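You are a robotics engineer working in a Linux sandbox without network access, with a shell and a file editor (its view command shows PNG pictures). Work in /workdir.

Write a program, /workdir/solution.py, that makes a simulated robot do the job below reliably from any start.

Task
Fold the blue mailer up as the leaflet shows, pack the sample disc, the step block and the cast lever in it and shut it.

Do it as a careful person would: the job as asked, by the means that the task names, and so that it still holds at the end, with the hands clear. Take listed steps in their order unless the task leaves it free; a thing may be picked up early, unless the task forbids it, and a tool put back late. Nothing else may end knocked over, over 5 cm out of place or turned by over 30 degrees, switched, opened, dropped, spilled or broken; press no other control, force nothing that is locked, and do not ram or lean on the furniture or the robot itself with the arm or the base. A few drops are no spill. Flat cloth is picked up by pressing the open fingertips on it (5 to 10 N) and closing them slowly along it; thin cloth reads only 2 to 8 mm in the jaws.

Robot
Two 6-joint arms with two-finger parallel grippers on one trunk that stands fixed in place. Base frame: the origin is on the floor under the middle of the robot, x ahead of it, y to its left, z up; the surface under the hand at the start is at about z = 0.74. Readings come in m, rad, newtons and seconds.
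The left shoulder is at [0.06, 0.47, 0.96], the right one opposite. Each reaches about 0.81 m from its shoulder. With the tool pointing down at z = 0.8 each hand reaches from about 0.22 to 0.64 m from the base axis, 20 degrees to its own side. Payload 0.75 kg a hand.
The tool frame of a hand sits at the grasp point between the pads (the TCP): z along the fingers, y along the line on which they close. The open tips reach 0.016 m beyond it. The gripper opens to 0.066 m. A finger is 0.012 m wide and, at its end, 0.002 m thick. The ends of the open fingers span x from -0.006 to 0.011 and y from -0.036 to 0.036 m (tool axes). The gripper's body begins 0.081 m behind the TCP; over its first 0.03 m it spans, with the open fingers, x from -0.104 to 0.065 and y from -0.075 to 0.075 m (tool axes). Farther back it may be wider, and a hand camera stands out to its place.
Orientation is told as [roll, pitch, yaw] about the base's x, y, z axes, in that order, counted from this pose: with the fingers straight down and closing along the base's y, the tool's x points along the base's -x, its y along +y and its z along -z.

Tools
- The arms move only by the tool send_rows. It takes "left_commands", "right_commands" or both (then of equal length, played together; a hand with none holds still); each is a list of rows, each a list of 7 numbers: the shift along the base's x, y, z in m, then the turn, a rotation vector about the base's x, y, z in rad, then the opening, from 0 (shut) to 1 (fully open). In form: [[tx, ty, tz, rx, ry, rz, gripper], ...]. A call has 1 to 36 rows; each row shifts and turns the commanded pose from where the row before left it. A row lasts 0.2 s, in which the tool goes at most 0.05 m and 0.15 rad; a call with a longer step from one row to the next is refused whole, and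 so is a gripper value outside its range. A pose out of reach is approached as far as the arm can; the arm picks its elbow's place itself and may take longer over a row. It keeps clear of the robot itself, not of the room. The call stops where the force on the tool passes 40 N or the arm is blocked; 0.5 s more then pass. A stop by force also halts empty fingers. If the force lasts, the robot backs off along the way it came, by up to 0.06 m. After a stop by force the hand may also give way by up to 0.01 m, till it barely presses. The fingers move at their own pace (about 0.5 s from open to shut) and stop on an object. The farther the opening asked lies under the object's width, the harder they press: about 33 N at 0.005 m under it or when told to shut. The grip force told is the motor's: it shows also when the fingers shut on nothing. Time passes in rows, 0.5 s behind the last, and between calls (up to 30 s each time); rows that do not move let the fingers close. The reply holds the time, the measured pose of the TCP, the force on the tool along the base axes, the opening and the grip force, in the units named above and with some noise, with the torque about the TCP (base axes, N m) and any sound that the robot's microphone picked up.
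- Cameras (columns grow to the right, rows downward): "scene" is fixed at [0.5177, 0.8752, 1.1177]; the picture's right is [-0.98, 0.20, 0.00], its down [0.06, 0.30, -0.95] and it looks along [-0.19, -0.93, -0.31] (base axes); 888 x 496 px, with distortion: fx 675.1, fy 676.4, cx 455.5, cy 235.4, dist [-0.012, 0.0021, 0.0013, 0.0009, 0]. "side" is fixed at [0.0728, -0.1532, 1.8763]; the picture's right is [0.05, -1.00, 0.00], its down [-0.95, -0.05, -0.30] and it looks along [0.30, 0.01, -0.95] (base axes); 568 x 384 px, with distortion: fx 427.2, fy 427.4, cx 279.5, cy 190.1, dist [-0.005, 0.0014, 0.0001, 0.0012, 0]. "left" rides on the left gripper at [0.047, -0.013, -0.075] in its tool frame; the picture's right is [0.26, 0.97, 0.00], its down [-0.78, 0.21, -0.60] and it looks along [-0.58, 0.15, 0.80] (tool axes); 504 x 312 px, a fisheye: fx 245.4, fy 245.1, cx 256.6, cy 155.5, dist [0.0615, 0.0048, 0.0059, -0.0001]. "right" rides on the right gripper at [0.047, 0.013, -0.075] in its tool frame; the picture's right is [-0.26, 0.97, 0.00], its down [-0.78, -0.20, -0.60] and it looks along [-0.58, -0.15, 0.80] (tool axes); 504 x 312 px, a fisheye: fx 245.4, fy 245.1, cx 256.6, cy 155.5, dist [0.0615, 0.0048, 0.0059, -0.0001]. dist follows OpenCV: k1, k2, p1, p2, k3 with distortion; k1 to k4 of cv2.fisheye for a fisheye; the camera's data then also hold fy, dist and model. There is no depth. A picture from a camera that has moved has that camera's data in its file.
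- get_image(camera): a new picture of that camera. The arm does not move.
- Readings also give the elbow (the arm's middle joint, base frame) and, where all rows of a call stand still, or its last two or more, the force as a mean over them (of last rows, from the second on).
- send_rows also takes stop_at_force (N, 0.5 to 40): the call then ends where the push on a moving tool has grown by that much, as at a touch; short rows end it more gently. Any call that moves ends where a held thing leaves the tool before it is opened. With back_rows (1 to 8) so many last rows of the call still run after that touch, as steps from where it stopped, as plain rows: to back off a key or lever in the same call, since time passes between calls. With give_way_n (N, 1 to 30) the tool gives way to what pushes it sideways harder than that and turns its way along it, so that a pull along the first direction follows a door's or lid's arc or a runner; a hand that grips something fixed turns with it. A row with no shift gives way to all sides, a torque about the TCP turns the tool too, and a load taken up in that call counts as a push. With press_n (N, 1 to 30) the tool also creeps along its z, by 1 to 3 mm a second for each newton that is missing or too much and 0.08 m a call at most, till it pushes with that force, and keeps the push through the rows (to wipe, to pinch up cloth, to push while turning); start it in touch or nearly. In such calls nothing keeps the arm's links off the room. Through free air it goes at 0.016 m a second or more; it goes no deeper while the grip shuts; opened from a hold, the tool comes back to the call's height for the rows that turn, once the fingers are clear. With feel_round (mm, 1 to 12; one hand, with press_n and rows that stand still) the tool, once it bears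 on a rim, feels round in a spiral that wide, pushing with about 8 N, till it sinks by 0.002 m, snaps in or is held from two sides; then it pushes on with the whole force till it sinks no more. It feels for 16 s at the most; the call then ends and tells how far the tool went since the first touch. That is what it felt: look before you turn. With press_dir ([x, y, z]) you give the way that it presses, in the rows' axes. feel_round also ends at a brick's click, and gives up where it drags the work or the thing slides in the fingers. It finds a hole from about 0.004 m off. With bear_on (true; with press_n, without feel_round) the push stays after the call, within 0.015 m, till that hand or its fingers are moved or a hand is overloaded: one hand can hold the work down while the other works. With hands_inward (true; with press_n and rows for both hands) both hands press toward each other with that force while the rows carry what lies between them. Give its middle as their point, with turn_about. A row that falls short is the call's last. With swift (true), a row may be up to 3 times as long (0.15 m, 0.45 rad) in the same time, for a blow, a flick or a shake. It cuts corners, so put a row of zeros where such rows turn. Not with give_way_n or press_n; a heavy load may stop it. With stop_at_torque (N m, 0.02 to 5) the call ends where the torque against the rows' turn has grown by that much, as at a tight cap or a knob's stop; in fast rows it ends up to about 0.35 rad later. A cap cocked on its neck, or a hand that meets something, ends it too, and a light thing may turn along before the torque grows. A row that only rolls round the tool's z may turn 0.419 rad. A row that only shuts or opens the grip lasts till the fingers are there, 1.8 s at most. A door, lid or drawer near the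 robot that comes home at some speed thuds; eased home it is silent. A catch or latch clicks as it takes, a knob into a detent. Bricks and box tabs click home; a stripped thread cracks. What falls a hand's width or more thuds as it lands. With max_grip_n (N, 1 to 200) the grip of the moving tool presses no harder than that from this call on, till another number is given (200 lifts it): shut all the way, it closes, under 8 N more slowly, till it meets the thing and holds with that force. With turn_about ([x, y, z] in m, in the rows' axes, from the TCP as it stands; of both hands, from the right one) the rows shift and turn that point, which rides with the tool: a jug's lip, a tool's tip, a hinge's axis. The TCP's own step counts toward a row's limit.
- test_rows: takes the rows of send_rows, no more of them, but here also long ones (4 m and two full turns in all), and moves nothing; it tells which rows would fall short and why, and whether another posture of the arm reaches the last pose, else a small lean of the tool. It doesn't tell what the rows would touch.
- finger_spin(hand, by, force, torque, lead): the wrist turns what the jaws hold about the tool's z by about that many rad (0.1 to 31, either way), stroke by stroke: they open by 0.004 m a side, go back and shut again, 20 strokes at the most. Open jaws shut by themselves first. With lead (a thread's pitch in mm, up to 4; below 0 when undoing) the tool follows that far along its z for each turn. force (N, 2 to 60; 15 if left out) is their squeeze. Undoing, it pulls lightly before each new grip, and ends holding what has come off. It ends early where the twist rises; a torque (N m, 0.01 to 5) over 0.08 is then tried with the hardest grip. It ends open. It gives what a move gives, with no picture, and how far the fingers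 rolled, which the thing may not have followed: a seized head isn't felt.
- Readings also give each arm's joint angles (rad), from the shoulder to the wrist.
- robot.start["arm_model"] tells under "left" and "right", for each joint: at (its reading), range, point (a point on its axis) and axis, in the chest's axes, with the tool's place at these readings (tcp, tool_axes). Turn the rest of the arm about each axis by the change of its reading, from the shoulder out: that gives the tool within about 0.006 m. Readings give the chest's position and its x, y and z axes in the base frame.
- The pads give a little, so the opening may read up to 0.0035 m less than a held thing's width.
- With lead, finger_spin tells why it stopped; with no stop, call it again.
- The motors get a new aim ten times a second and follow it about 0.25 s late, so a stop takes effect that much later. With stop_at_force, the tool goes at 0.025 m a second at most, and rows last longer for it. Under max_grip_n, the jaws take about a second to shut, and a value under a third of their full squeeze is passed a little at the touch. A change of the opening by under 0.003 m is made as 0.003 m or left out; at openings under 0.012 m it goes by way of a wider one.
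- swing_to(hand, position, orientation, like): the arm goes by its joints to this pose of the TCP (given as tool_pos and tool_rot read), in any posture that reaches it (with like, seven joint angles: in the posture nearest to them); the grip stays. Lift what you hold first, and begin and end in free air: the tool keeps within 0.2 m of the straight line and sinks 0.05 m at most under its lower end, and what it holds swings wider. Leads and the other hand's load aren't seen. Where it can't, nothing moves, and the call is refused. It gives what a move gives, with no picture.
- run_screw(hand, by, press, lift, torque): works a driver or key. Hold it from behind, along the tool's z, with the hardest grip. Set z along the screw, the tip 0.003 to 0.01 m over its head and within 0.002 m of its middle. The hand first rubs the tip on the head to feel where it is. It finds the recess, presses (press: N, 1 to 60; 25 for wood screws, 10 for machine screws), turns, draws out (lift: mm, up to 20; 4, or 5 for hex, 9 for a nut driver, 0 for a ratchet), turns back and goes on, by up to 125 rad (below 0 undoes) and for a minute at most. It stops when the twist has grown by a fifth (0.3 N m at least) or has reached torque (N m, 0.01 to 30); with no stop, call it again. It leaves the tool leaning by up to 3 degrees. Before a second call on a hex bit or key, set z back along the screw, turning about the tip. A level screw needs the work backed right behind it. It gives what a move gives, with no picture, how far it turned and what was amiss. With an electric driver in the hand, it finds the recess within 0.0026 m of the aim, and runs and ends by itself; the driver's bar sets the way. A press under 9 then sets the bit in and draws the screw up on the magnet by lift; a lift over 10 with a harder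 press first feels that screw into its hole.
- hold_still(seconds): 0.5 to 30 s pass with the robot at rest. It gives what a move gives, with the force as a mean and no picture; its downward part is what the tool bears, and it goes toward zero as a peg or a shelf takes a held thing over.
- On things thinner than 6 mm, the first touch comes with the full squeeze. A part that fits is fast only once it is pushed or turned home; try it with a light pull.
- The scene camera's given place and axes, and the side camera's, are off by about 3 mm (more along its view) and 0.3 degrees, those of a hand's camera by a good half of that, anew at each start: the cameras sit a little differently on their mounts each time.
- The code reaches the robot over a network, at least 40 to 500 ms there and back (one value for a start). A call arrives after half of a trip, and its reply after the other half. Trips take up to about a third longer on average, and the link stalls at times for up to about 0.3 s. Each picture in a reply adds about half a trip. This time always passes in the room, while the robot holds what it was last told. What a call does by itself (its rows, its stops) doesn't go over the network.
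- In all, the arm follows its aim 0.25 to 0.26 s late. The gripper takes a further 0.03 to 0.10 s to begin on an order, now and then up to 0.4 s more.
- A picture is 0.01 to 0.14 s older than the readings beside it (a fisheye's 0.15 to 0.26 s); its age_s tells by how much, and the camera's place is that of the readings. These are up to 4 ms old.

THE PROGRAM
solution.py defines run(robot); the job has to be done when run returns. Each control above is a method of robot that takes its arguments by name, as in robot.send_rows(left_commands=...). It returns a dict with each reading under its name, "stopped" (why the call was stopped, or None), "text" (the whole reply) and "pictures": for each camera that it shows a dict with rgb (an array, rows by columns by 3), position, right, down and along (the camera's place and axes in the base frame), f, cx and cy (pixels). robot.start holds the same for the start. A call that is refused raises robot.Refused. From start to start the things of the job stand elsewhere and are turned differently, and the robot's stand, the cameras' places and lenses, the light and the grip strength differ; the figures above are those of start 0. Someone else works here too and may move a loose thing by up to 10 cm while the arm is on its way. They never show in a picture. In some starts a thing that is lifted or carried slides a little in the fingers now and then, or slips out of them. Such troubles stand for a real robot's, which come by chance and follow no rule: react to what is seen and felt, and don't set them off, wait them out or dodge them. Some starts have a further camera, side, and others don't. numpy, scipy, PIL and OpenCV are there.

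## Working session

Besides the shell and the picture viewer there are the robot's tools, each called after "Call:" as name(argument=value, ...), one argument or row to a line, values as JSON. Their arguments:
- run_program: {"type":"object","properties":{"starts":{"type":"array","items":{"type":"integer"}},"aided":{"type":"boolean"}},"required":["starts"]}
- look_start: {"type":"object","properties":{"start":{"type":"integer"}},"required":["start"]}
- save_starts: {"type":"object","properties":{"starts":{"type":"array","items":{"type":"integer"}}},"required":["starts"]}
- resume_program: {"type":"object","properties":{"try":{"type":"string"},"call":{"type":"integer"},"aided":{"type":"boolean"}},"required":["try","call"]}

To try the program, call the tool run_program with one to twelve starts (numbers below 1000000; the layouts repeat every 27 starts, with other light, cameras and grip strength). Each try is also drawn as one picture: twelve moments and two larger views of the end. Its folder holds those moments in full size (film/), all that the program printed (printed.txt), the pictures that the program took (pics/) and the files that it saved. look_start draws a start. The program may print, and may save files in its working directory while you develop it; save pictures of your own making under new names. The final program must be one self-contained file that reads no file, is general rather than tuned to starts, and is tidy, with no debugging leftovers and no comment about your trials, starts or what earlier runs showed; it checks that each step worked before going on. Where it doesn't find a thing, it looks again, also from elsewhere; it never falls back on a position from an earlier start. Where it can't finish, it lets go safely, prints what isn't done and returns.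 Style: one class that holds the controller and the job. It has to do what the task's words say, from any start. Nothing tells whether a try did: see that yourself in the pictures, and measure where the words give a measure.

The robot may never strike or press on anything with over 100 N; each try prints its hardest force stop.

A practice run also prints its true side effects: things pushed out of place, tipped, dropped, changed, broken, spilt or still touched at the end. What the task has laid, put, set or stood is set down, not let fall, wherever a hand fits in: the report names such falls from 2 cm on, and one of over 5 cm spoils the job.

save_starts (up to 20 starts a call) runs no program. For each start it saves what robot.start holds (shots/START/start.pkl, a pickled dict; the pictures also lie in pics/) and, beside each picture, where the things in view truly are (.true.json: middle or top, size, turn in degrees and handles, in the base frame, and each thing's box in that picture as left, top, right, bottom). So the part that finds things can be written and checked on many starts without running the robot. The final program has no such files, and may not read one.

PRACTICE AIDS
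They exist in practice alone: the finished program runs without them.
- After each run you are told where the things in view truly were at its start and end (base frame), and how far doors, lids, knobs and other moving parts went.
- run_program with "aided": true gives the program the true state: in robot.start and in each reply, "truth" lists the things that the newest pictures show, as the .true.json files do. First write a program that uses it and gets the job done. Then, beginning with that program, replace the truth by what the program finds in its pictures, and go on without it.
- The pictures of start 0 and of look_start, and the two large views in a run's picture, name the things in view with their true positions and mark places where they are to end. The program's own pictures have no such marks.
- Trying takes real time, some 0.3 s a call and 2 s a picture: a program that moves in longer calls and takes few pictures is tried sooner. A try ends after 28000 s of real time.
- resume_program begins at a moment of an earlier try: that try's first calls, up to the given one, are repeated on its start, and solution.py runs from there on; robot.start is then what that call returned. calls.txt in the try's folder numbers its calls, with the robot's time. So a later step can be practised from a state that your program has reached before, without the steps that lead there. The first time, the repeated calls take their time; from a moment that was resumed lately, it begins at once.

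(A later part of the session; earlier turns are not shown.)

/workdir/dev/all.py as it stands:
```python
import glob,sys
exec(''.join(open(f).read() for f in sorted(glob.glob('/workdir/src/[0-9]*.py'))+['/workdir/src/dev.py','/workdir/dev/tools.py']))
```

View /workdir/v/a.png

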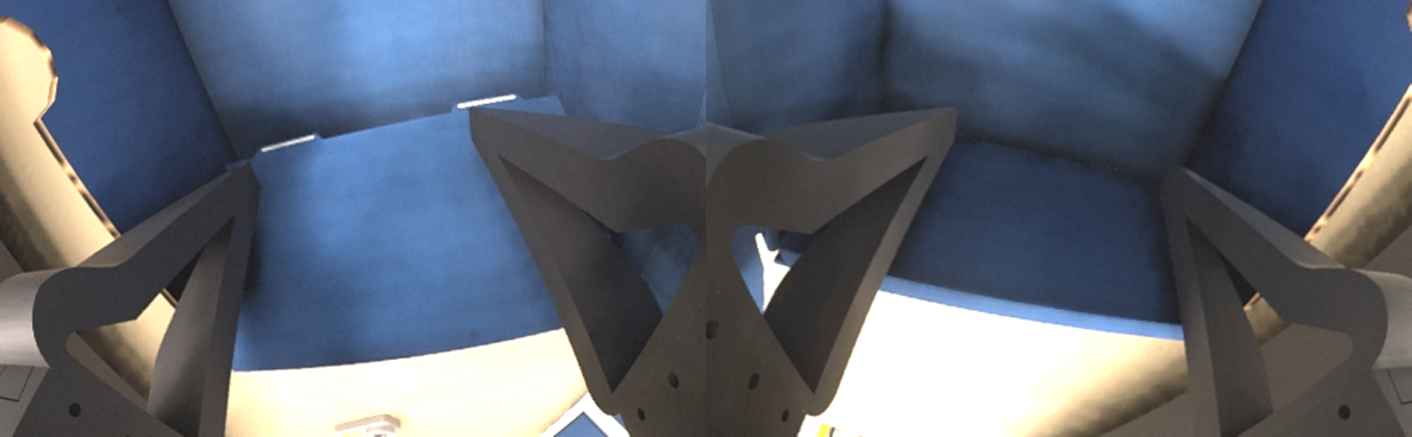

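View /workdir/v/b.png

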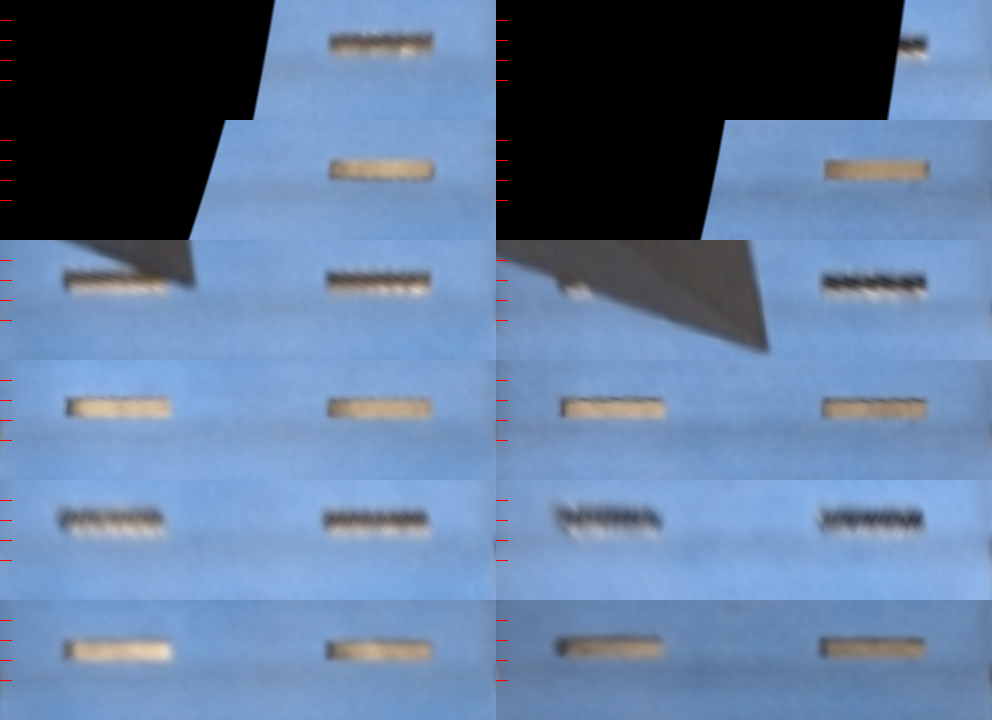

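```bash
cd /workdir; ls; wc -l src/*.py dev/all.py; cat mk.sh; cat src/10_geom.py src/20_model.py
```

```text
__pycache__
dev
mk.sh
mont.py
pics
runs
shots
solution.py
src
start0
t1.py
v
  168 src/10_geom.py
  189 src/20_model.py
  175 src/30_ctrl.py
   24 src/40_steps.py
  258 src/50_fold.py
   54 src/dev.py
    2 dev/all.py
  870 total
#!/bin/bash
cat /workdir/src/[0-9]*.py /workdir/src/dev.py - > /workdir/solution.py
python3 -m py_compile /workdir/solution.py
"""Fold the blue mailer, pack three parts in it and shut it.

Lengths are in mm and angles in degrees; only the calls to the robot use m and rad.
Box frame: origin under the middle of the base panel, x toward the lid, y to the left, z up.
A hand pose is [x, y, z, lean_x, lean_y, spin, opening, fx, fy, fz]: the point between the
fingertips, the lean of the fingers from straight down, the heading of the gripper's bulky side,
the opening, and the force in N with which the fingertips are to push there.
"""
from types import SimpleNamespace

import cv2
import numpy as np
from scipy.spatial.transform import Rotation

HANDS = ("left", "right")
SIDE = {"left": 1, "right": -1}
OTHER = {"left": "right", "right": "left"}
TABLE = 740.0
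JAWS = 66.0
TIP = np.array([4.0, 0.0, 16.0])
TOOL_DOWN = np.diag([-1.0, 1.0, -1.0])
DEAD_BAND = np.array([0.12, 0.62, 0.33, 0.15, 0.25, 0.12])
STIFFNESS = np.array([1190.0, 3900.0, 3700.0, 850.0, 2100.0, 500.0])  # N mm per degree
UP = np.array([0.0, 0.0, 1.0])


def sin(a):
    return np.sin(np.radians(a))


def cos(a):
    return np.cos(np.radians(a))


def heading(v):
    return float(np.degrees(np.arctan2(v[1], v[0])))


def wrap(a, middle=0.0, period=360.0):
    return (a - middle + period / 2) % period - period / 2 + middle


def unit(v):
    return np.asarray(v, float) / np.linalg.norm(v)


def turn(v):
    """Rotation matrix of a rotation vector in degrees."""
    return cv2.Rodrigues(np.radians(np.asarray(v, float)))[0]


def turn_of(R):
    return Rotation.from_matrix(R).as_rotvec(degrees=True)


# ---------------------------------------------------------------------------------- arms

def hand_pose(x, y, z, lean_x=0.0, lean_y=0.0, spin=0.0, opening=0.0, force=(0, 0, 0)):
    return np.array([x, y, z, lean_x, lean_y, spin, opening, *force], float)


def changed(pose, shift=(0, 0, 0), opening=None, force=(0, 0, 0)):
    return hand_pose(*pose[:3] + shift, *pose[3:6], pose[6] if opening is None else opening, force)


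def attitude(pose):
    return turn([pose[4], -pose[3], 0]) @ turn(UP * pose[5]) @ TOOL_DOWN


def pose_of(hand, tip, R, opening):
    z = R[:, 2]
    lean = z[:2] * np.degrees(np.arccos(np.clip(-z[2], -1, 1))) / (np.hypot(*z[:2]) + 1e-9)
    spin = heading(turn([-lean[1], lean[0], 0]) @ -R[:, 0])
    return unwound(hand, hand_pose(*tip, *lean, spin, opening))


def joint_axes(hand, tip, R):
    """Axis and a point on it for the six joints, from the shoulder out."""
    shoulder = np.array([60.0, 470.0 * SIDE[hand], 960.0])
    wrist = tip - R @ (TIP + [0, 0, 200])
    span = wrist - shoulder
    reach = np.linalg.norm(span)
    out = unit([span[0], span[1], 0])
    rise = np.arcsin(span[2] / reach) + np.arccos(min(1.0, (reach ** 2 + 306 ** 2 - 300 ** 2) / (612 * reach)))
    elbow = shoulder + 306 * (out * np.cos(rise) + UP * np.sin(rise))
    across, forearm = np.cross(UP, out), unit(wrist - elbow)
    return [(UP, shoulder), (across, shoulder), (across, elbow), (forearm, wrist),
            (unit(np.cross(forearm, R[:, 2])), wrist), (R[:, 2], wrist)]


def unwound(hand, pose):
    """The pose with the whole turns of its spin chosen as the wrist's last joint needs them."""
    R = attitude(pose)
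    axes = [axis for axis, _ in joint_axes(hand, pose[:3], R)]
    roll = np.degrees(np.arctan2(np.cross(axes[4], R[:, 1]) @ axes[5], axes[4] @ R[:, 1]))
    return np.r_[pose[:5], wrap(pose[5], heading(axes[1]) - 90 - roll), pose[6:]]


def true_frame(hand, tip, R, offsets):
    """Where a hand that reads (tip, R) is, given the errors of its joint readings."""
    for (axis, point), offset in reversed(list(zip(joint_axes(hand, tip, R), offsets))):
        Q = turn(axis * offset)
        tip, R = point + Q @ (tip - point), Q @ R
    return tip, R


def read_frame(hand, tip, R, offsets):
    """The inverse of true_frame."""
    p, Q = tip, R
    for _ in range(4):
        p1, Q1 = true_frame(hand, p, Q, offsets)
        p, Q = p + tip - p1, R @ Q1.T @ Q
    return p, Q


# ------------------------------------------------------------------------------- cameras

def make_camera(data):
    u, _, v = np.linalg.svd(np.stack([data["right"], data["down"], data["along"]], 1))
    rgb = np.asarray(data["rgb"])
    smooth = cv2.GaussianBlur(rgb.astype(np.float32), (0, 0), 0.7)
    light = smooth.mean(-1)
    blue = (smooth[..., 2] - smooth[..., 0]) / (3 * light + 20)
    blue /= np.percentile(blue[blue > 0.13], 60) if (blue > 0.13).sum() > 50 else 0.25
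    dark = (light < 0.4 * np.percentile(light, 90)) & (np.abs(blue) < 0.4)
    return SimpleNamespace(p=np.array(data["position"]) * 1000, R=u @ v, rgb=rgb, light=light, blue=blue,
                           dark=dark.astype(np.float32), fisheye=data.get("model") == "fisheye",
                           f=np.array([data["f"], data.get("fy", data["f"])]),
                           c=np.array([data["cx"], data["cy"]]), k=np.array(data.get("dist", [0.0] * 5), float))


def shifted(cam, twist):
    """The camera moved by twist: a shift, and a turn about its pivot."""
    Q = turn(twist[3:])
    return SimpleNamespace(**{**vars(cam), "R": Q @ cam.R, "p": cam.pivot + Q @ (cam.p - cam.pivot) + twist[:3]})


def project(cam, points):
    q, k = (points - cam.p) @ cam.R, cam.k
    if cam.fisheye:
        r = np.hypot(q[..., :1], q[..., 1:2]) + 1e-9
        t = np.arctan2(r, q[..., 2:])
        return cam.c + cam.f * q[..., :2] * t * np.polyval([*k[3::-1], 1], t * t) / r
    a, b = np.moveaxis(q[..., :2] / np.maximum(q[..., 2:], 1.0), -1, 0)
    r2 = np.minimum(a * a + b * b, 2.0)
    g = np.polyval([k[4], k[1], k[0], 1], r2)
    return cam.c + cam.f * np.stack([a * g + 2 * k[2] * a * b + k[3] * (r2 + 2 * a * a),
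                                     b * g + k[2] * (r2 + 2 * b * b) + 2 * k[3] * a * b], -1)


def rays(cam, pixels):
    m = (np.asarray(pixels, float) - cam.c) / cam.f
    if cam.fisheye:
        d = np.linalg.norm(m, axis=1, keepdims=True) + 1e-9
        t = d
        for _ in range(10):
            t = d / np.polyval([*cam.k[3::-1], 1], t * t)
        return np.c_[np.sin(t) * m / d, np.cos(t)] @ cam.R.T
    q = np.c_[cv2.undistortPoints(m[:, None], np.eye(3), cam.k)[:, 0], np.ones(len(m))]
    return q / np.linalg.norm(q, axis=1, keepdims=True) @ cam.R.T


def sample(image, pixels, outside=None):
    q = pixels.astype(np.float32)
    border = dict(borderMode=cv2.BORDER_REPLICATE) if outside is None else dict(borderValue=outside)
    return cv2.remap(image, q[..., 0], q[..., 1], cv2.INTER_LINEAR, **border)


# -------------------------------------------------------------------------------- mailer

HALF = 1.4


def mailer_panels():
    """For each panel of the flat blank: its parent, a point and the axis of its crease, its outline."""
    table = {
        "base": (None, (0, 0), (0, 0), [(-61.5, -98.3), (61.5, -98.3), (61.5, 98.3), (-61.5, 98.3)]),
        "front": ("base", (-61.5, 0), (0, 1), [(-61.5, -95), (-61.5, 95), (-130.7, 95), (-130.7, -95)]),
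        "back": ("base", (61.5, 0), (0, -1), [(61.5, -95), (130.7, -95), (130.7, 95), (61.5, 95)]),
        "lid": ("back", (130.7, 0), (0, -1), [(130.7, -87.2), (250.4, -87.2), (250.4, 87.2), (130.7, 87.2)]),
        "tuck": ("lid", (250.4, 0), (0, -1), [(250.4, -82.5), (291, -82.5), (302, -79.5), (310, -71.5), (313, -60.5),
                                              (313, 60.5), (310, 71.5), (302, 79.5), (291, 82.5), (250.4, 82.5)])}
    ear = [(65, 95), (128.5, 95), (126, 128.5), (112.5, 152.5), (68, 152.5), (65, 149)]
    for hand, s in SIDE.items():
        for name, parent, y, outline in (
                ("outer", "base", 98.3, [(-63, 98.3), (63, 98.3), (63, 167.2), (-63, 167.2)]),
                ("top", hand + " outer", 167.2, [(-58.5, 167.2), (58.5, 167.2), (58.5, 174.1), (-58.5, 174.1)]),
                ("inner", hand + " top", 174.1, [(-58.5, 174.1), (58.5, 174.1), (55.7, 242), (-55.7, 242)]),
                ("back ear", "back", 95, ear),
                ("front ear", "front", 95, [(-a, b) for a, b in ear]),
                ("wing", "lid", 87.2, [(134.5, 87.2), (243.5, 87.2), (222.5, 147), (184.5, 147), (165, 132),
                                       (152, 119), (143, 108), (137, 97)])):
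            table[f"{hand} {name}"] = (parent, (0, s * y), (s, 0), [(a, s * b) for a, b in outline])
    panels = {}
    for name, (parent, point, axis, outline) in table.items():
        corners = np.array(outline, float)
        if cv2.contourArea(corners.astype(np.float32), True) < 0:
            corners = corners[::-1]
        panels[name] = SimpleNamespace(parent=parent, point=np.array([*point, 0.0]), axis=np.array([*axis, 0.0]),
                                       corners=corners, chain=[name] + (panels[parent].chain if parent else []))
    return panels


def edge_samples(step=5.0):
    """Points along all panel edges: panel index, place and direction on the flat blank."""
    rows = []
    for i, panel in enumerate(PANELS.values()):
        for a, b in zip(panel.corners, np.roll(panel.corners, -1, 0)):
            n = max(1, int(np.linalg.norm(b - a) / step))
            rows += [(i, *(a + (b - a) * (j + 0.5) / n), 0, *unit(b - a), 0) for j in range(n)]
    rows = np.array(rows)
    return rows[:, 0].astype(int), rows[:, 1:4], rows[:, 4:]


PANELS = mailer_panels()
NAMES = list(PANELS)
EDGE_PANEL, EDGE_POINT, EDGE_WAY = edge_samples()


def panel_frames(box):
    """Rotations and shifts that take points of the flat blank to the room, one for each panel."""
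    Rs, ts = [turn(UP * box["yaw"])], [np.array([box["x"], box["y"], TABLE + HALF])]
    for name in NAMES[1:]:
        panel = PANELS[name]
        R, t = Rs[NAMES.index(panel.parent)], ts[NAMES.index(panel.parent)]
        Q = turn(panel.axis * box[name])
        Rs.append(R @ Q)
        ts.append(t + R @ (panel.point - Q @ panel.point))
    return np.array(Rs), np.array(ts)


def first_hit(frames, origin, directions, grow=0.0):
    """Distance to the first panel on each ray, and that panel's index or -1."""
    depth, who = np.full(len(directions), np.inf), np.full(len(directions), -1)
    for i, (R, t, panel) in enumerate(zip(*frames, PANELS.values())):
        a, d = R.T @ (origin - t), directions @ R
        s = (np.sign(a[2]) * HALF - a[2]) / np.where(np.abs(d[:, 2]) < 1e-9, 1e-9, d[:, 2])
        edges = np.roll(panel.corners, -1, 0) - panel.corners
        normals = edges[:, ::-1] * [1, -1] / np.linalg.norm(edges, axis=1, keepdims=True)
        beyond = (a[:2] + s[:, None] * d[:, :2]) @ normals.T - (panel.corners * normals).sum(1)
        hit = (s > 0) & (s < depth) & (beyond.max(1) < grow)
        depth[hit], who[hit] = s[hit], i
    return depth, who


def visible_edges(frames, cam):
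    """The edge points that the camera sees, with their pixels and outward normals in the picture."""
    Rs, ts = frames
    facing = np.sign(np.einsum("nj,nj->n", Rs[:, :, 2], cam.p - ts))[EDGE_PANEL, None]
    points = np.einsum("nij,nj->ni", Rs[EDGE_PANEL], EDGE_POINT + facing * HALF * UP) + ts[EDGE_PANEL]
    pixels = project(cam, points)
    way = project(cam, points + np.einsum("nij,nj->ni", Rs[EDGE_PANEL], EDGE_WAY)) - pixels
    normals = way[:, ::-1] * [-1, 1] * facing / (np.linalg.norm(way, axis=1, keepdims=True) + 1e-9)
    keep = (pixels > 3).all(1) & (pixels < np.array(cam.light.shape[::-1]) - 4).all(1) & ((points - cam.p) @ cam.R[:, 2] > 10)
    edges = SimpleNamespace(panel=EDGE_PANEL[keep], points=points[keep], pixels=pixels[keep], normals=normals[keep])
    if not keep.any():
        return None
    distance = np.linalg.norm(edges.points - cam.p, axis=1)
    seen = first_hit(frames, cam.p, (edges.points - cam.p) / distance[:, None])[0] > distance - 4
    seen &= first_hit(frames, cam.p, rays(cam, edges.pixels - 2 * edges.normals))[1] >= 0
    seen &= first_hit(frames, cam.p, rays(cam, edges.pixels + 3 * edges.normals), 1.5)[1] < 0
    return SimpleNamespace(**{k: v[seen] for k, v in vars(edges).items()}) if seen.any() else None


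def edge_offsets(cam, edges, reach):
    """How far along its normal each edge point is from the nearest rim of blue card; nan where there is none."""
    steps = np.arange(-reach - 5, reach + 5.1)
    lines = edges.pixels[:, None] + steps[None, :, None] * edges.normals[:, None]
    blue, dark = sample(cam.blue, lines), sample(cam.dark, lines)
    k = np.arange(4, len(steps) - 6)
    rim = ((blue[:, k] >= 0.5) & (blue[:, k + 1] < 0.5) & (blue[:, k - 2] > 0.6) & (blue[:, k + 3] < 0.35)
           & (dark[:, k + 4] + dark[:, k + 6] < 1.2))
    offsets = np.where(rim, steps[k] + (blue[:, k] - 0.5) / np.maximum(blue[:, k] - blue[:, k + 1], 1e-6), 1e9)
    nearest = offsets[np.arange(len(offsets)), np.abs(offsets).argmin(1)]
    middle = len(steps) // 2
    return np.where(nearest < 1e8, nearest, np.nan), (dark[:, middle - 2] < 0.5) & (dark[:, middle + 4] < 0.5)


def fit_mailer(box, free, cams, shared=(), reaches=(20, 12, 8, 5, 3, 3)):
    """Fit the mailer's outline to pictures.

    free gives the spread of each quantity of box that may change, shared the spread of unknowns that move
    the cameras through each camera's matrix `lever`. Each camera may also move by its own `slack`.
    """
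    keys, n = list(free), len(free) + len(shared)
    spread = np.concatenate([list(free.values()), shared] + [cam.slack for cam in cams])
    x = np.zeros(len(spread))
    for reach in reaches:
        now = {**box, **{k: box[k] + d for k, d in zip(keys, x * spread)}}
        frames = Rs, ts = panel_frames(now)
        rows, misses, expected = [np.zeros((0, len(x)))], [np.zeros(0)], 0
        for j, cam in enumerate(cams):
            lever = np.zeros((6, len(x)))
            lever[:, n + 6 * j:n + 6 * j + 6] = np.eye(6)
            if len(shared):
                lever[:, len(keys):n] = cam.lever
            cam = shifted(cam, lever @ (x * spread))
            edges = visible_edges(frames, cam)
            if edges is None:
                continue
            miss, clear = edge_offsets(cam, edges, reach)
            expected += clear.sum()
            slope = np.stack([((project(cam, edges.points + e) - edges.pixels) * edges.normals).sum(1)
                              for e in np.eye(3) * 0.1], 1) * 10
            J = -np.c_[slope, np.radians(np.cross(edges.points - cam.pivot, slope))] @ lever
            for i, key in enumerate(keys):
                if key in ("x", "y"):
                    J[:, i] = slope[:, "xy".index(key)]
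                elif key == "yaw":
                    J[:, i] = np.radians(np.cross(edges.points - ts[0], slope)[:, 2])
                else:
                    m, panel = NAMES.index(key), PANELS[key]
                    carried = np.array([key in p.chain for p in PANELS.values()])[edges.panel]
                    arm = edges.points - Rs[m] @ panel.point - ts[m]
                    J[:, i] = np.radians(np.cross(arm, slope) @ Rs[m] @ panel.axis) * carried
            rows.append(J[np.isfinite(miss)] * spread)
            misses.append(miss[np.isfinite(miss)])
        J, miss, step, scale = np.concatenate(rows), np.concatenate(misses), np.zeros(len(x)), max(reach / 4, 0.8)
        for _ in range(6):
            weight = 1 / (1 + ((miss - J @ step) / scale) ** 2) / (3 * scale) ** 2
            H = J.T @ (J * weight[:, None]) + np.eye(len(x))
            step = np.linalg.solve(H, J.T @ (weight * miss) - x)
        x += step
    good = int((np.abs(miss - J @ step) < 1.5).sum())
    return SimpleNamespace(box={**box, **{k: float(box[k] + d) for k, d in zip(keys, x * spread)}},
                           shared=(x * spread)[len(keys):n], good=good, share=good / max(expected, 1),
                           doubt=dict(zip(keys, np.sqrt(np.diag(np.linalg.inv(H))) * spread)))


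def table_map(cam, z, step):
    """A grid over the table at height z, and its pixels."""
    x, y = np.meshgrid(np.arange(40, 950, step), np.arange(-650, 650, step), indexing="ij")
    points = np.stack([x, y, np.full_like(x, z)], -1).astype(float)
    pixels = project(cam, points)
    pixels[(points - cam.p) @ cam.R[:, 2] < 10] = -9
    return points, pixels


def search_blank(cams, step=5):
    """Place and heading of the flat blank, by sliding its shape over a top view of all that is blue."""
    votes = 0
    for cam in cams:
        points, pixels = table_map(cam, TABLE + 2 * HALF, step)
        votes = votes + sample(np.where(cam.blue > 0.5, 1, cam.dark - 1).astype(np.float32), pixels, 0)
    size = 330 // step
    votes = cv2.copyMakeBorder(votes, *[size] * 4, cv2.BORDER_CONSTANT, value=0)
    best = (-np.inf,)
    for yaw in range(-180, 180, 3):
        shape = np.zeros((2 * size + 1,) * 2, np.float32)
        for panel in PANELS.values():
            corners = (panel.corners @ turn(UP * yaw)[:2, :2].T)[:, ::-1] / step + size
            cv2.fillConvexPoly(shape, np.round(corners * 16).astype(np.int32), 1.0, shift=4)
        _, score, _, (j, i) = cv2.minMaxLoc(cv2.matchTemplate(votes, shape, cv2.TM_CCORR))
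        best = max(best, (score, *points[i, j, :2], yaw))
    return {**dict.fromkeys(NAMES[1:], 0.0), **dict(zip(("x", "y", "yaw"), map(float, best[1:])))}
```

```bash
cd /workdir; cat src/30_ctrl.py src/40_steps.py
```

```text
class Job:
    """The controller and the job."""

    def __init__(self, robot):
        self.robot = robot
        self.reading = {k: v for k, v in robot.start.items() if k != "pictures"}
        self.fixed_cameras = [name for name in ("scene", "side") if name in robot.start["pictures"]]
        self.offsets = {hand: np.zeros(6) for hand in HANDS}
        self.mounts = {name: np.zeros(6) for name in (*HANDS, *self.fixed_cameras)}
        self.sent, self.goal, self.lead = {}, {}, {hand: np.zeros(6) for hand in HANDS}
        for hand in HANDS:
            self.restart(hand, self.reading[hand + "_width"] * 1000)
        self.box = None
        self.parts = {}

    # ---------------------------------------------------------------------------- readings

    def call(self, name, **arguments):
        reply = getattr(self.robot, name)(**arguments)
        self.reading.update({k: v for k, v in reply.items() if k != "pictures"})
        return reply

    def read(self, hand):
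        R = Rotation.from_euler("xyz", self.reading[hand + "_tool_rot"]).as_matrix() @ TOOL_DOWN
        return np.array(self.reading[hand + "_tool_pos"]) * 1000 + R @ TIP, R

    def width(self, hand):
        return self.reading[hand + "_width"] * 1000

    def force(self, hand):
        return np.array(self.reading[hand + "_contact_force"])

    def pose(self, hand):
        return pose_of(hand, *true_frame(hand, *self.read(hand), self.offsets[hand]), self.width(hand))

    def restart(self, hand, opening):
        """Take the measured pose for the commanded one."""
        self.sent[hand] = self.read(hand)
        self.goal[hand] = hand_pose(*self.pose(hand)[:6], opening)
        self.lead[hand] = np.zeros(6)

    def room(self, hand, x, y, z, toward=0.0, tilt=0.0, spin=0.0, opening=0.0, force=(0, 0, 0)):
        """A hand pose given in the box frame; the fingers lean by tilt and point to the heading toward."""
        yaw = self.box["yaw"]
        place = turn(UP * yaw) @ [x, y, z] + [self.box["x"], self.box["y"], TABLE]
        return unwound(hand, hand_pose(*place, tilt * cos(toward + yaw), tilt * sin(toward + yaw), spin + yaw,
                                       opening, turn(UP * yaw) @ force))

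    def local(self, point):
        return turn(UP * -self.box["yaw"]) @ (np.asarray(point)[:3] - [self.box["x"], self.box["y"], TABLE])

    # ------------------------------------------------------------------------------ motion

    def move(self, paths, speed=200.0, rest=0, **options):
        """Take each hand in paths through its poses; tell whether the robot got through without a stop."""
        tracks = {hand: [self.goal[hand]] for hand in paths}
        for k in range(max(map(len, paths.values()))):
            steps = {hand: poses[min(k, len(poses) - 1)] - tracks[hand][-1] for hand, poses in paths.items()}
            n = int(np.ceil(max(max(np.linalg.norm(step[:3]) / (speed * 0.2), np.linalg.norm(step[7:]) / 6, 0.5,
                                    (np.linalg.norm(step[3:5]) + abs(step[5])) / 6.5) for step in steps.values())))
            for hand, step in steps.items():
                tracks[hand] += [tracks[hand][-1] + step * (i + 1) / n for i in range(n)]
        tracks = {hand: track[1:] + track[-1:] * rest for hand, track in tracks.items()}
        for first in range(0, max(map(len, tracks.values())), 36):
            commands = {hand + "_commands": [self.row(hand, pose) for pose in track[first:first + 36]]
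                        for hand, track in tracks.items()}
            reply = self.call("send_rows", **commands, **options)
            for hand in tracks:
                if reply["stopped"] or f"{hand} hand out of reach" in reply["text"]:
                    self.restart(hand, self.goal[hand][6])
            if reply["stopped"]:
                return False
        return True

    def aim(self, hand, pose):
        return read_frame(hand, pose[:3], attitude(pose), self.offsets[hand])

    def command(self, hand, pose):
        """What to command next for pose: each soft joint is led by its dead band and by its load."""
        (p0, R0), (p1, R1) = self.aim(hand, self.goal[hand]), self.aim(hand, pose)
        J = np.array([[*np.radians(np.cross(axis, p1 - point)), *axis] for axis, point in joint_axes(hand, p1, R1)]).T
        travel = np.linalg.lstsq(J, np.r_[p1 - p0, turn_of(R1 @ R0.T)], rcond=None)[0]
        self.lead[hand] = np.clip(self.lead[hand] + 4 * travel, -DEAD_BAND, DEAD_BAND)
        return true_frame(hand, p1, R1, self.lead[hand] + np.degrees(pose[7:] @ J[:3]) / STIFFNESS)

    def rebase(self, hand, force):
        """Go on from where the hand has got to, taking it to push there with this force."""
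        self.goal[hand] = changed(self.pose(hand), 0, self.goal[hand][6], force)
        self.sent[hand] = self.command(hand, self.goal[hand])

    def row(self, hand, pose):
        (p0, R0), (p1, R1) = self.sent[hand], self.command(hand, pose)
        shift, swing = p1 - R1 @ TIP - p0 + R0 @ TIP, turn_of(R1 @ R0.T)
        shift *= min(1.0, 49.5 / (np.linalg.norm(shift) + 1e-9))
        swing *= min(1.0, 8.5 / (np.linalg.norm(swing) + 1e-9))
        R1 = turn(swing) @ R0
        self.sent[hand], self.goal[hand] = (p0 - R0 @ TIP + shift + R1 @ TIP, R1), np.array(pose, float)
        return [*map(float, shift / 1000), *map(float, np.radians(swing)), float(np.clip(pose[6] / JAWS, 0, 1))]

    def go(self, hand, *poses, **options):
        return self.move({hand: poses}, **options)

    def by(self, hand, shift, opening=None, force=(0, 0, 0)):
        """The hand's commanded pose, shifted."""
        return changed(self.goal[hand], shift, opening, force)

    def settle(self, *hands, within=2.0, tries=3):
        """Correct the commands until the soft joints have brought the free hands where they were told."""
        for _ in range(tries):
            paths = {}
            for hand in hands:
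                (p, R), (p0, R0) = self.read(hand), self.aim(hand, self.goal[hand])
                if np.linalg.norm(p - p0) > within or np.linalg.norm(turn_of(R @ R0.T)) > within:
                    paths[hand] = [self.goal[hand]]
                    self.goal[hand] = self.pose(hand)
                    self.sent[hand] = (self.sent[hand][0] + 0.7 * (p - p0),
                                       turn(0.7 * turn_of(R @ R0.T)) @ self.sent[hand][1])
            if not paths:
                return
            self.move(paths)

    def land(self, *hands, limit=24.0, step=3.0):
        """Lower the hands until they bear on something, and take that place for their goal."""
        free = list(hands)
        for _ in range(int(limit / step)):
            before = {hand: self.pose(hand)[2] for hand in free}
            self.move({hand: [self.by(hand, UP * -step)] for hand in free})
            free = [hand for hand in free if before[hand] - self.pose(hand)[2] > 0.35 * step or self.force(hand)[2] < 4]
            if not free:
                break
        for hand in hands:
            self.rebase(hand, UP * -np.clip(self.force(hand)[2], 4, 12))
        return not free

    # ------------------------------------------------------------------------------ vision

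    def picture(self, name):
        """A new picture, with the camera's place as read."""
        cam = make_camera(self.call("get_image", camera=name)["pictures"][name])
        cam.name = name
        if name in HANDS:
            cam.hand = self.read(name)
        return cam

    def placed(self, cam):
        """The camera where the calibration puts it, and how it answers to changes of the calibration."""
        cam = SimpleNamespace(**vars(cam), lever=np.zeros((6, 12 + 6 * len(self.mounts))))
        column, mount = 12 + 6 * list(self.mounts).index(cam.name), self.mounts[cam.name]
        axes = np.eye(3)
        if cam.name in HANDS:
            (p0, R0), (p1, axes) = cam.hand, true_frame(cam.name, *cam.hand, self.offsets[cam.name])
            cam.p, cam.R = p1 + axes @ R0.T @ (cam.p - p0), axes @ R0.T @ cam.R
            for i, (axis, point) in enumerate(joint_axes(cam.name, p1, axes)):
                cam.lever[:, 6 * HANDS.index(cam.name) + i] = [*np.radians(np.cross(axis, cam.p - point)), *axis]
        cam.lever[:, column:column + 6] = np.kron(np.eye(2), axes)
        cam.pivot = cam.p
        cam.slack = np.repeat([1.0, 0.25] if cam.name in HANDS else [0.3, 0.03], 3)
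        return shifted(cam, cam.lever[:, column:column + 6] @ mount)

    def calibrate(self, pictures, reaches):
        """Fit the blank's place, the joints' errors and the cameras' mounts to pictures of the flat blank."""
        spread = np.concatenate([[1.0, 1.0, 1.2, 2.5, 2.0, 2.0] * 2] +
                                [np.repeat([2.0, 0.25] if name in HANDS else [4.0, 0.35], 3) for name in self.mounts])
        fit = fit_mailer(self.box, {"x": 20, "y": 20, "yaw": 3}, [self.placed(cam) for cam in pictures], spread, reaches)
        return fit

    def adopt(self, fit):
        self.box = fit.box
        for i, name in enumerate(self.mounts):
            self.mounts[name] = self.mounts[name] + fit.shared[12 + 6 * i:18 + 6 * i]
        for i, hand in enumerate(HANDS):
            aim = self.aim(hand, self.goal[hand])
            self.offsets[hand] = self.offsets[hand] + fit.shared[6 * i:6 * i + 6]
            self.goal[hand][:6] = pose_of(hand, *true_frame(hand, *aim, self.offsets[hand]), 0)[:6]

    # ------------------------------------------------------------------------------- steps

    def home(self, hand):
        return hand_pose(330, 340 * SIDE[hand], 950, 0, 0, -30 * SIDE[hand], JAWS)

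    def survey(self):
        """Find the blank, and calibrate the arms and cameras on it."""
        self.move({hand: [self.home(hand)] for hand in HANDS})
        pictures = [self.picture(name) for name in self.fixed_cameras]
        self.box = search_blank(pictures)
        self.adopt(self.calibrate(pictures, (12, 8, 5, 3)))
        middle = self.room("left", 60, 0, 0)
        x, y = np.clip(middle[0], 330, 390), np.clip(middle[1], -60, 60)
        for hand, s in SIDE.items():
            for dx, dy, z, tilt, spin in ((0, 190, 70, 50, 0), (-30, 80, 100, 0, 0), (0, 170, 70, 30, -90),
                                          (0, 90, 110, 0, -90), (0, 190, 70, 35, -140), (20, 110, 110, 0, -150)):
                self.go(hand, hand_pose(x + dx, y + s * dy, TABLE + z, 0, -s * tilt, s * spin, JAWS), rest=1)
                pictures.append(self.picture(hand))
            self.go(hand, self.home(hand))
        for reaches in ((30, 24, 16, 12, 8, 5), (8, 5, 3, 3)):
            fit = self.calibrate(pictures, reaches)
            self.adopt(fit)
        return fit
```

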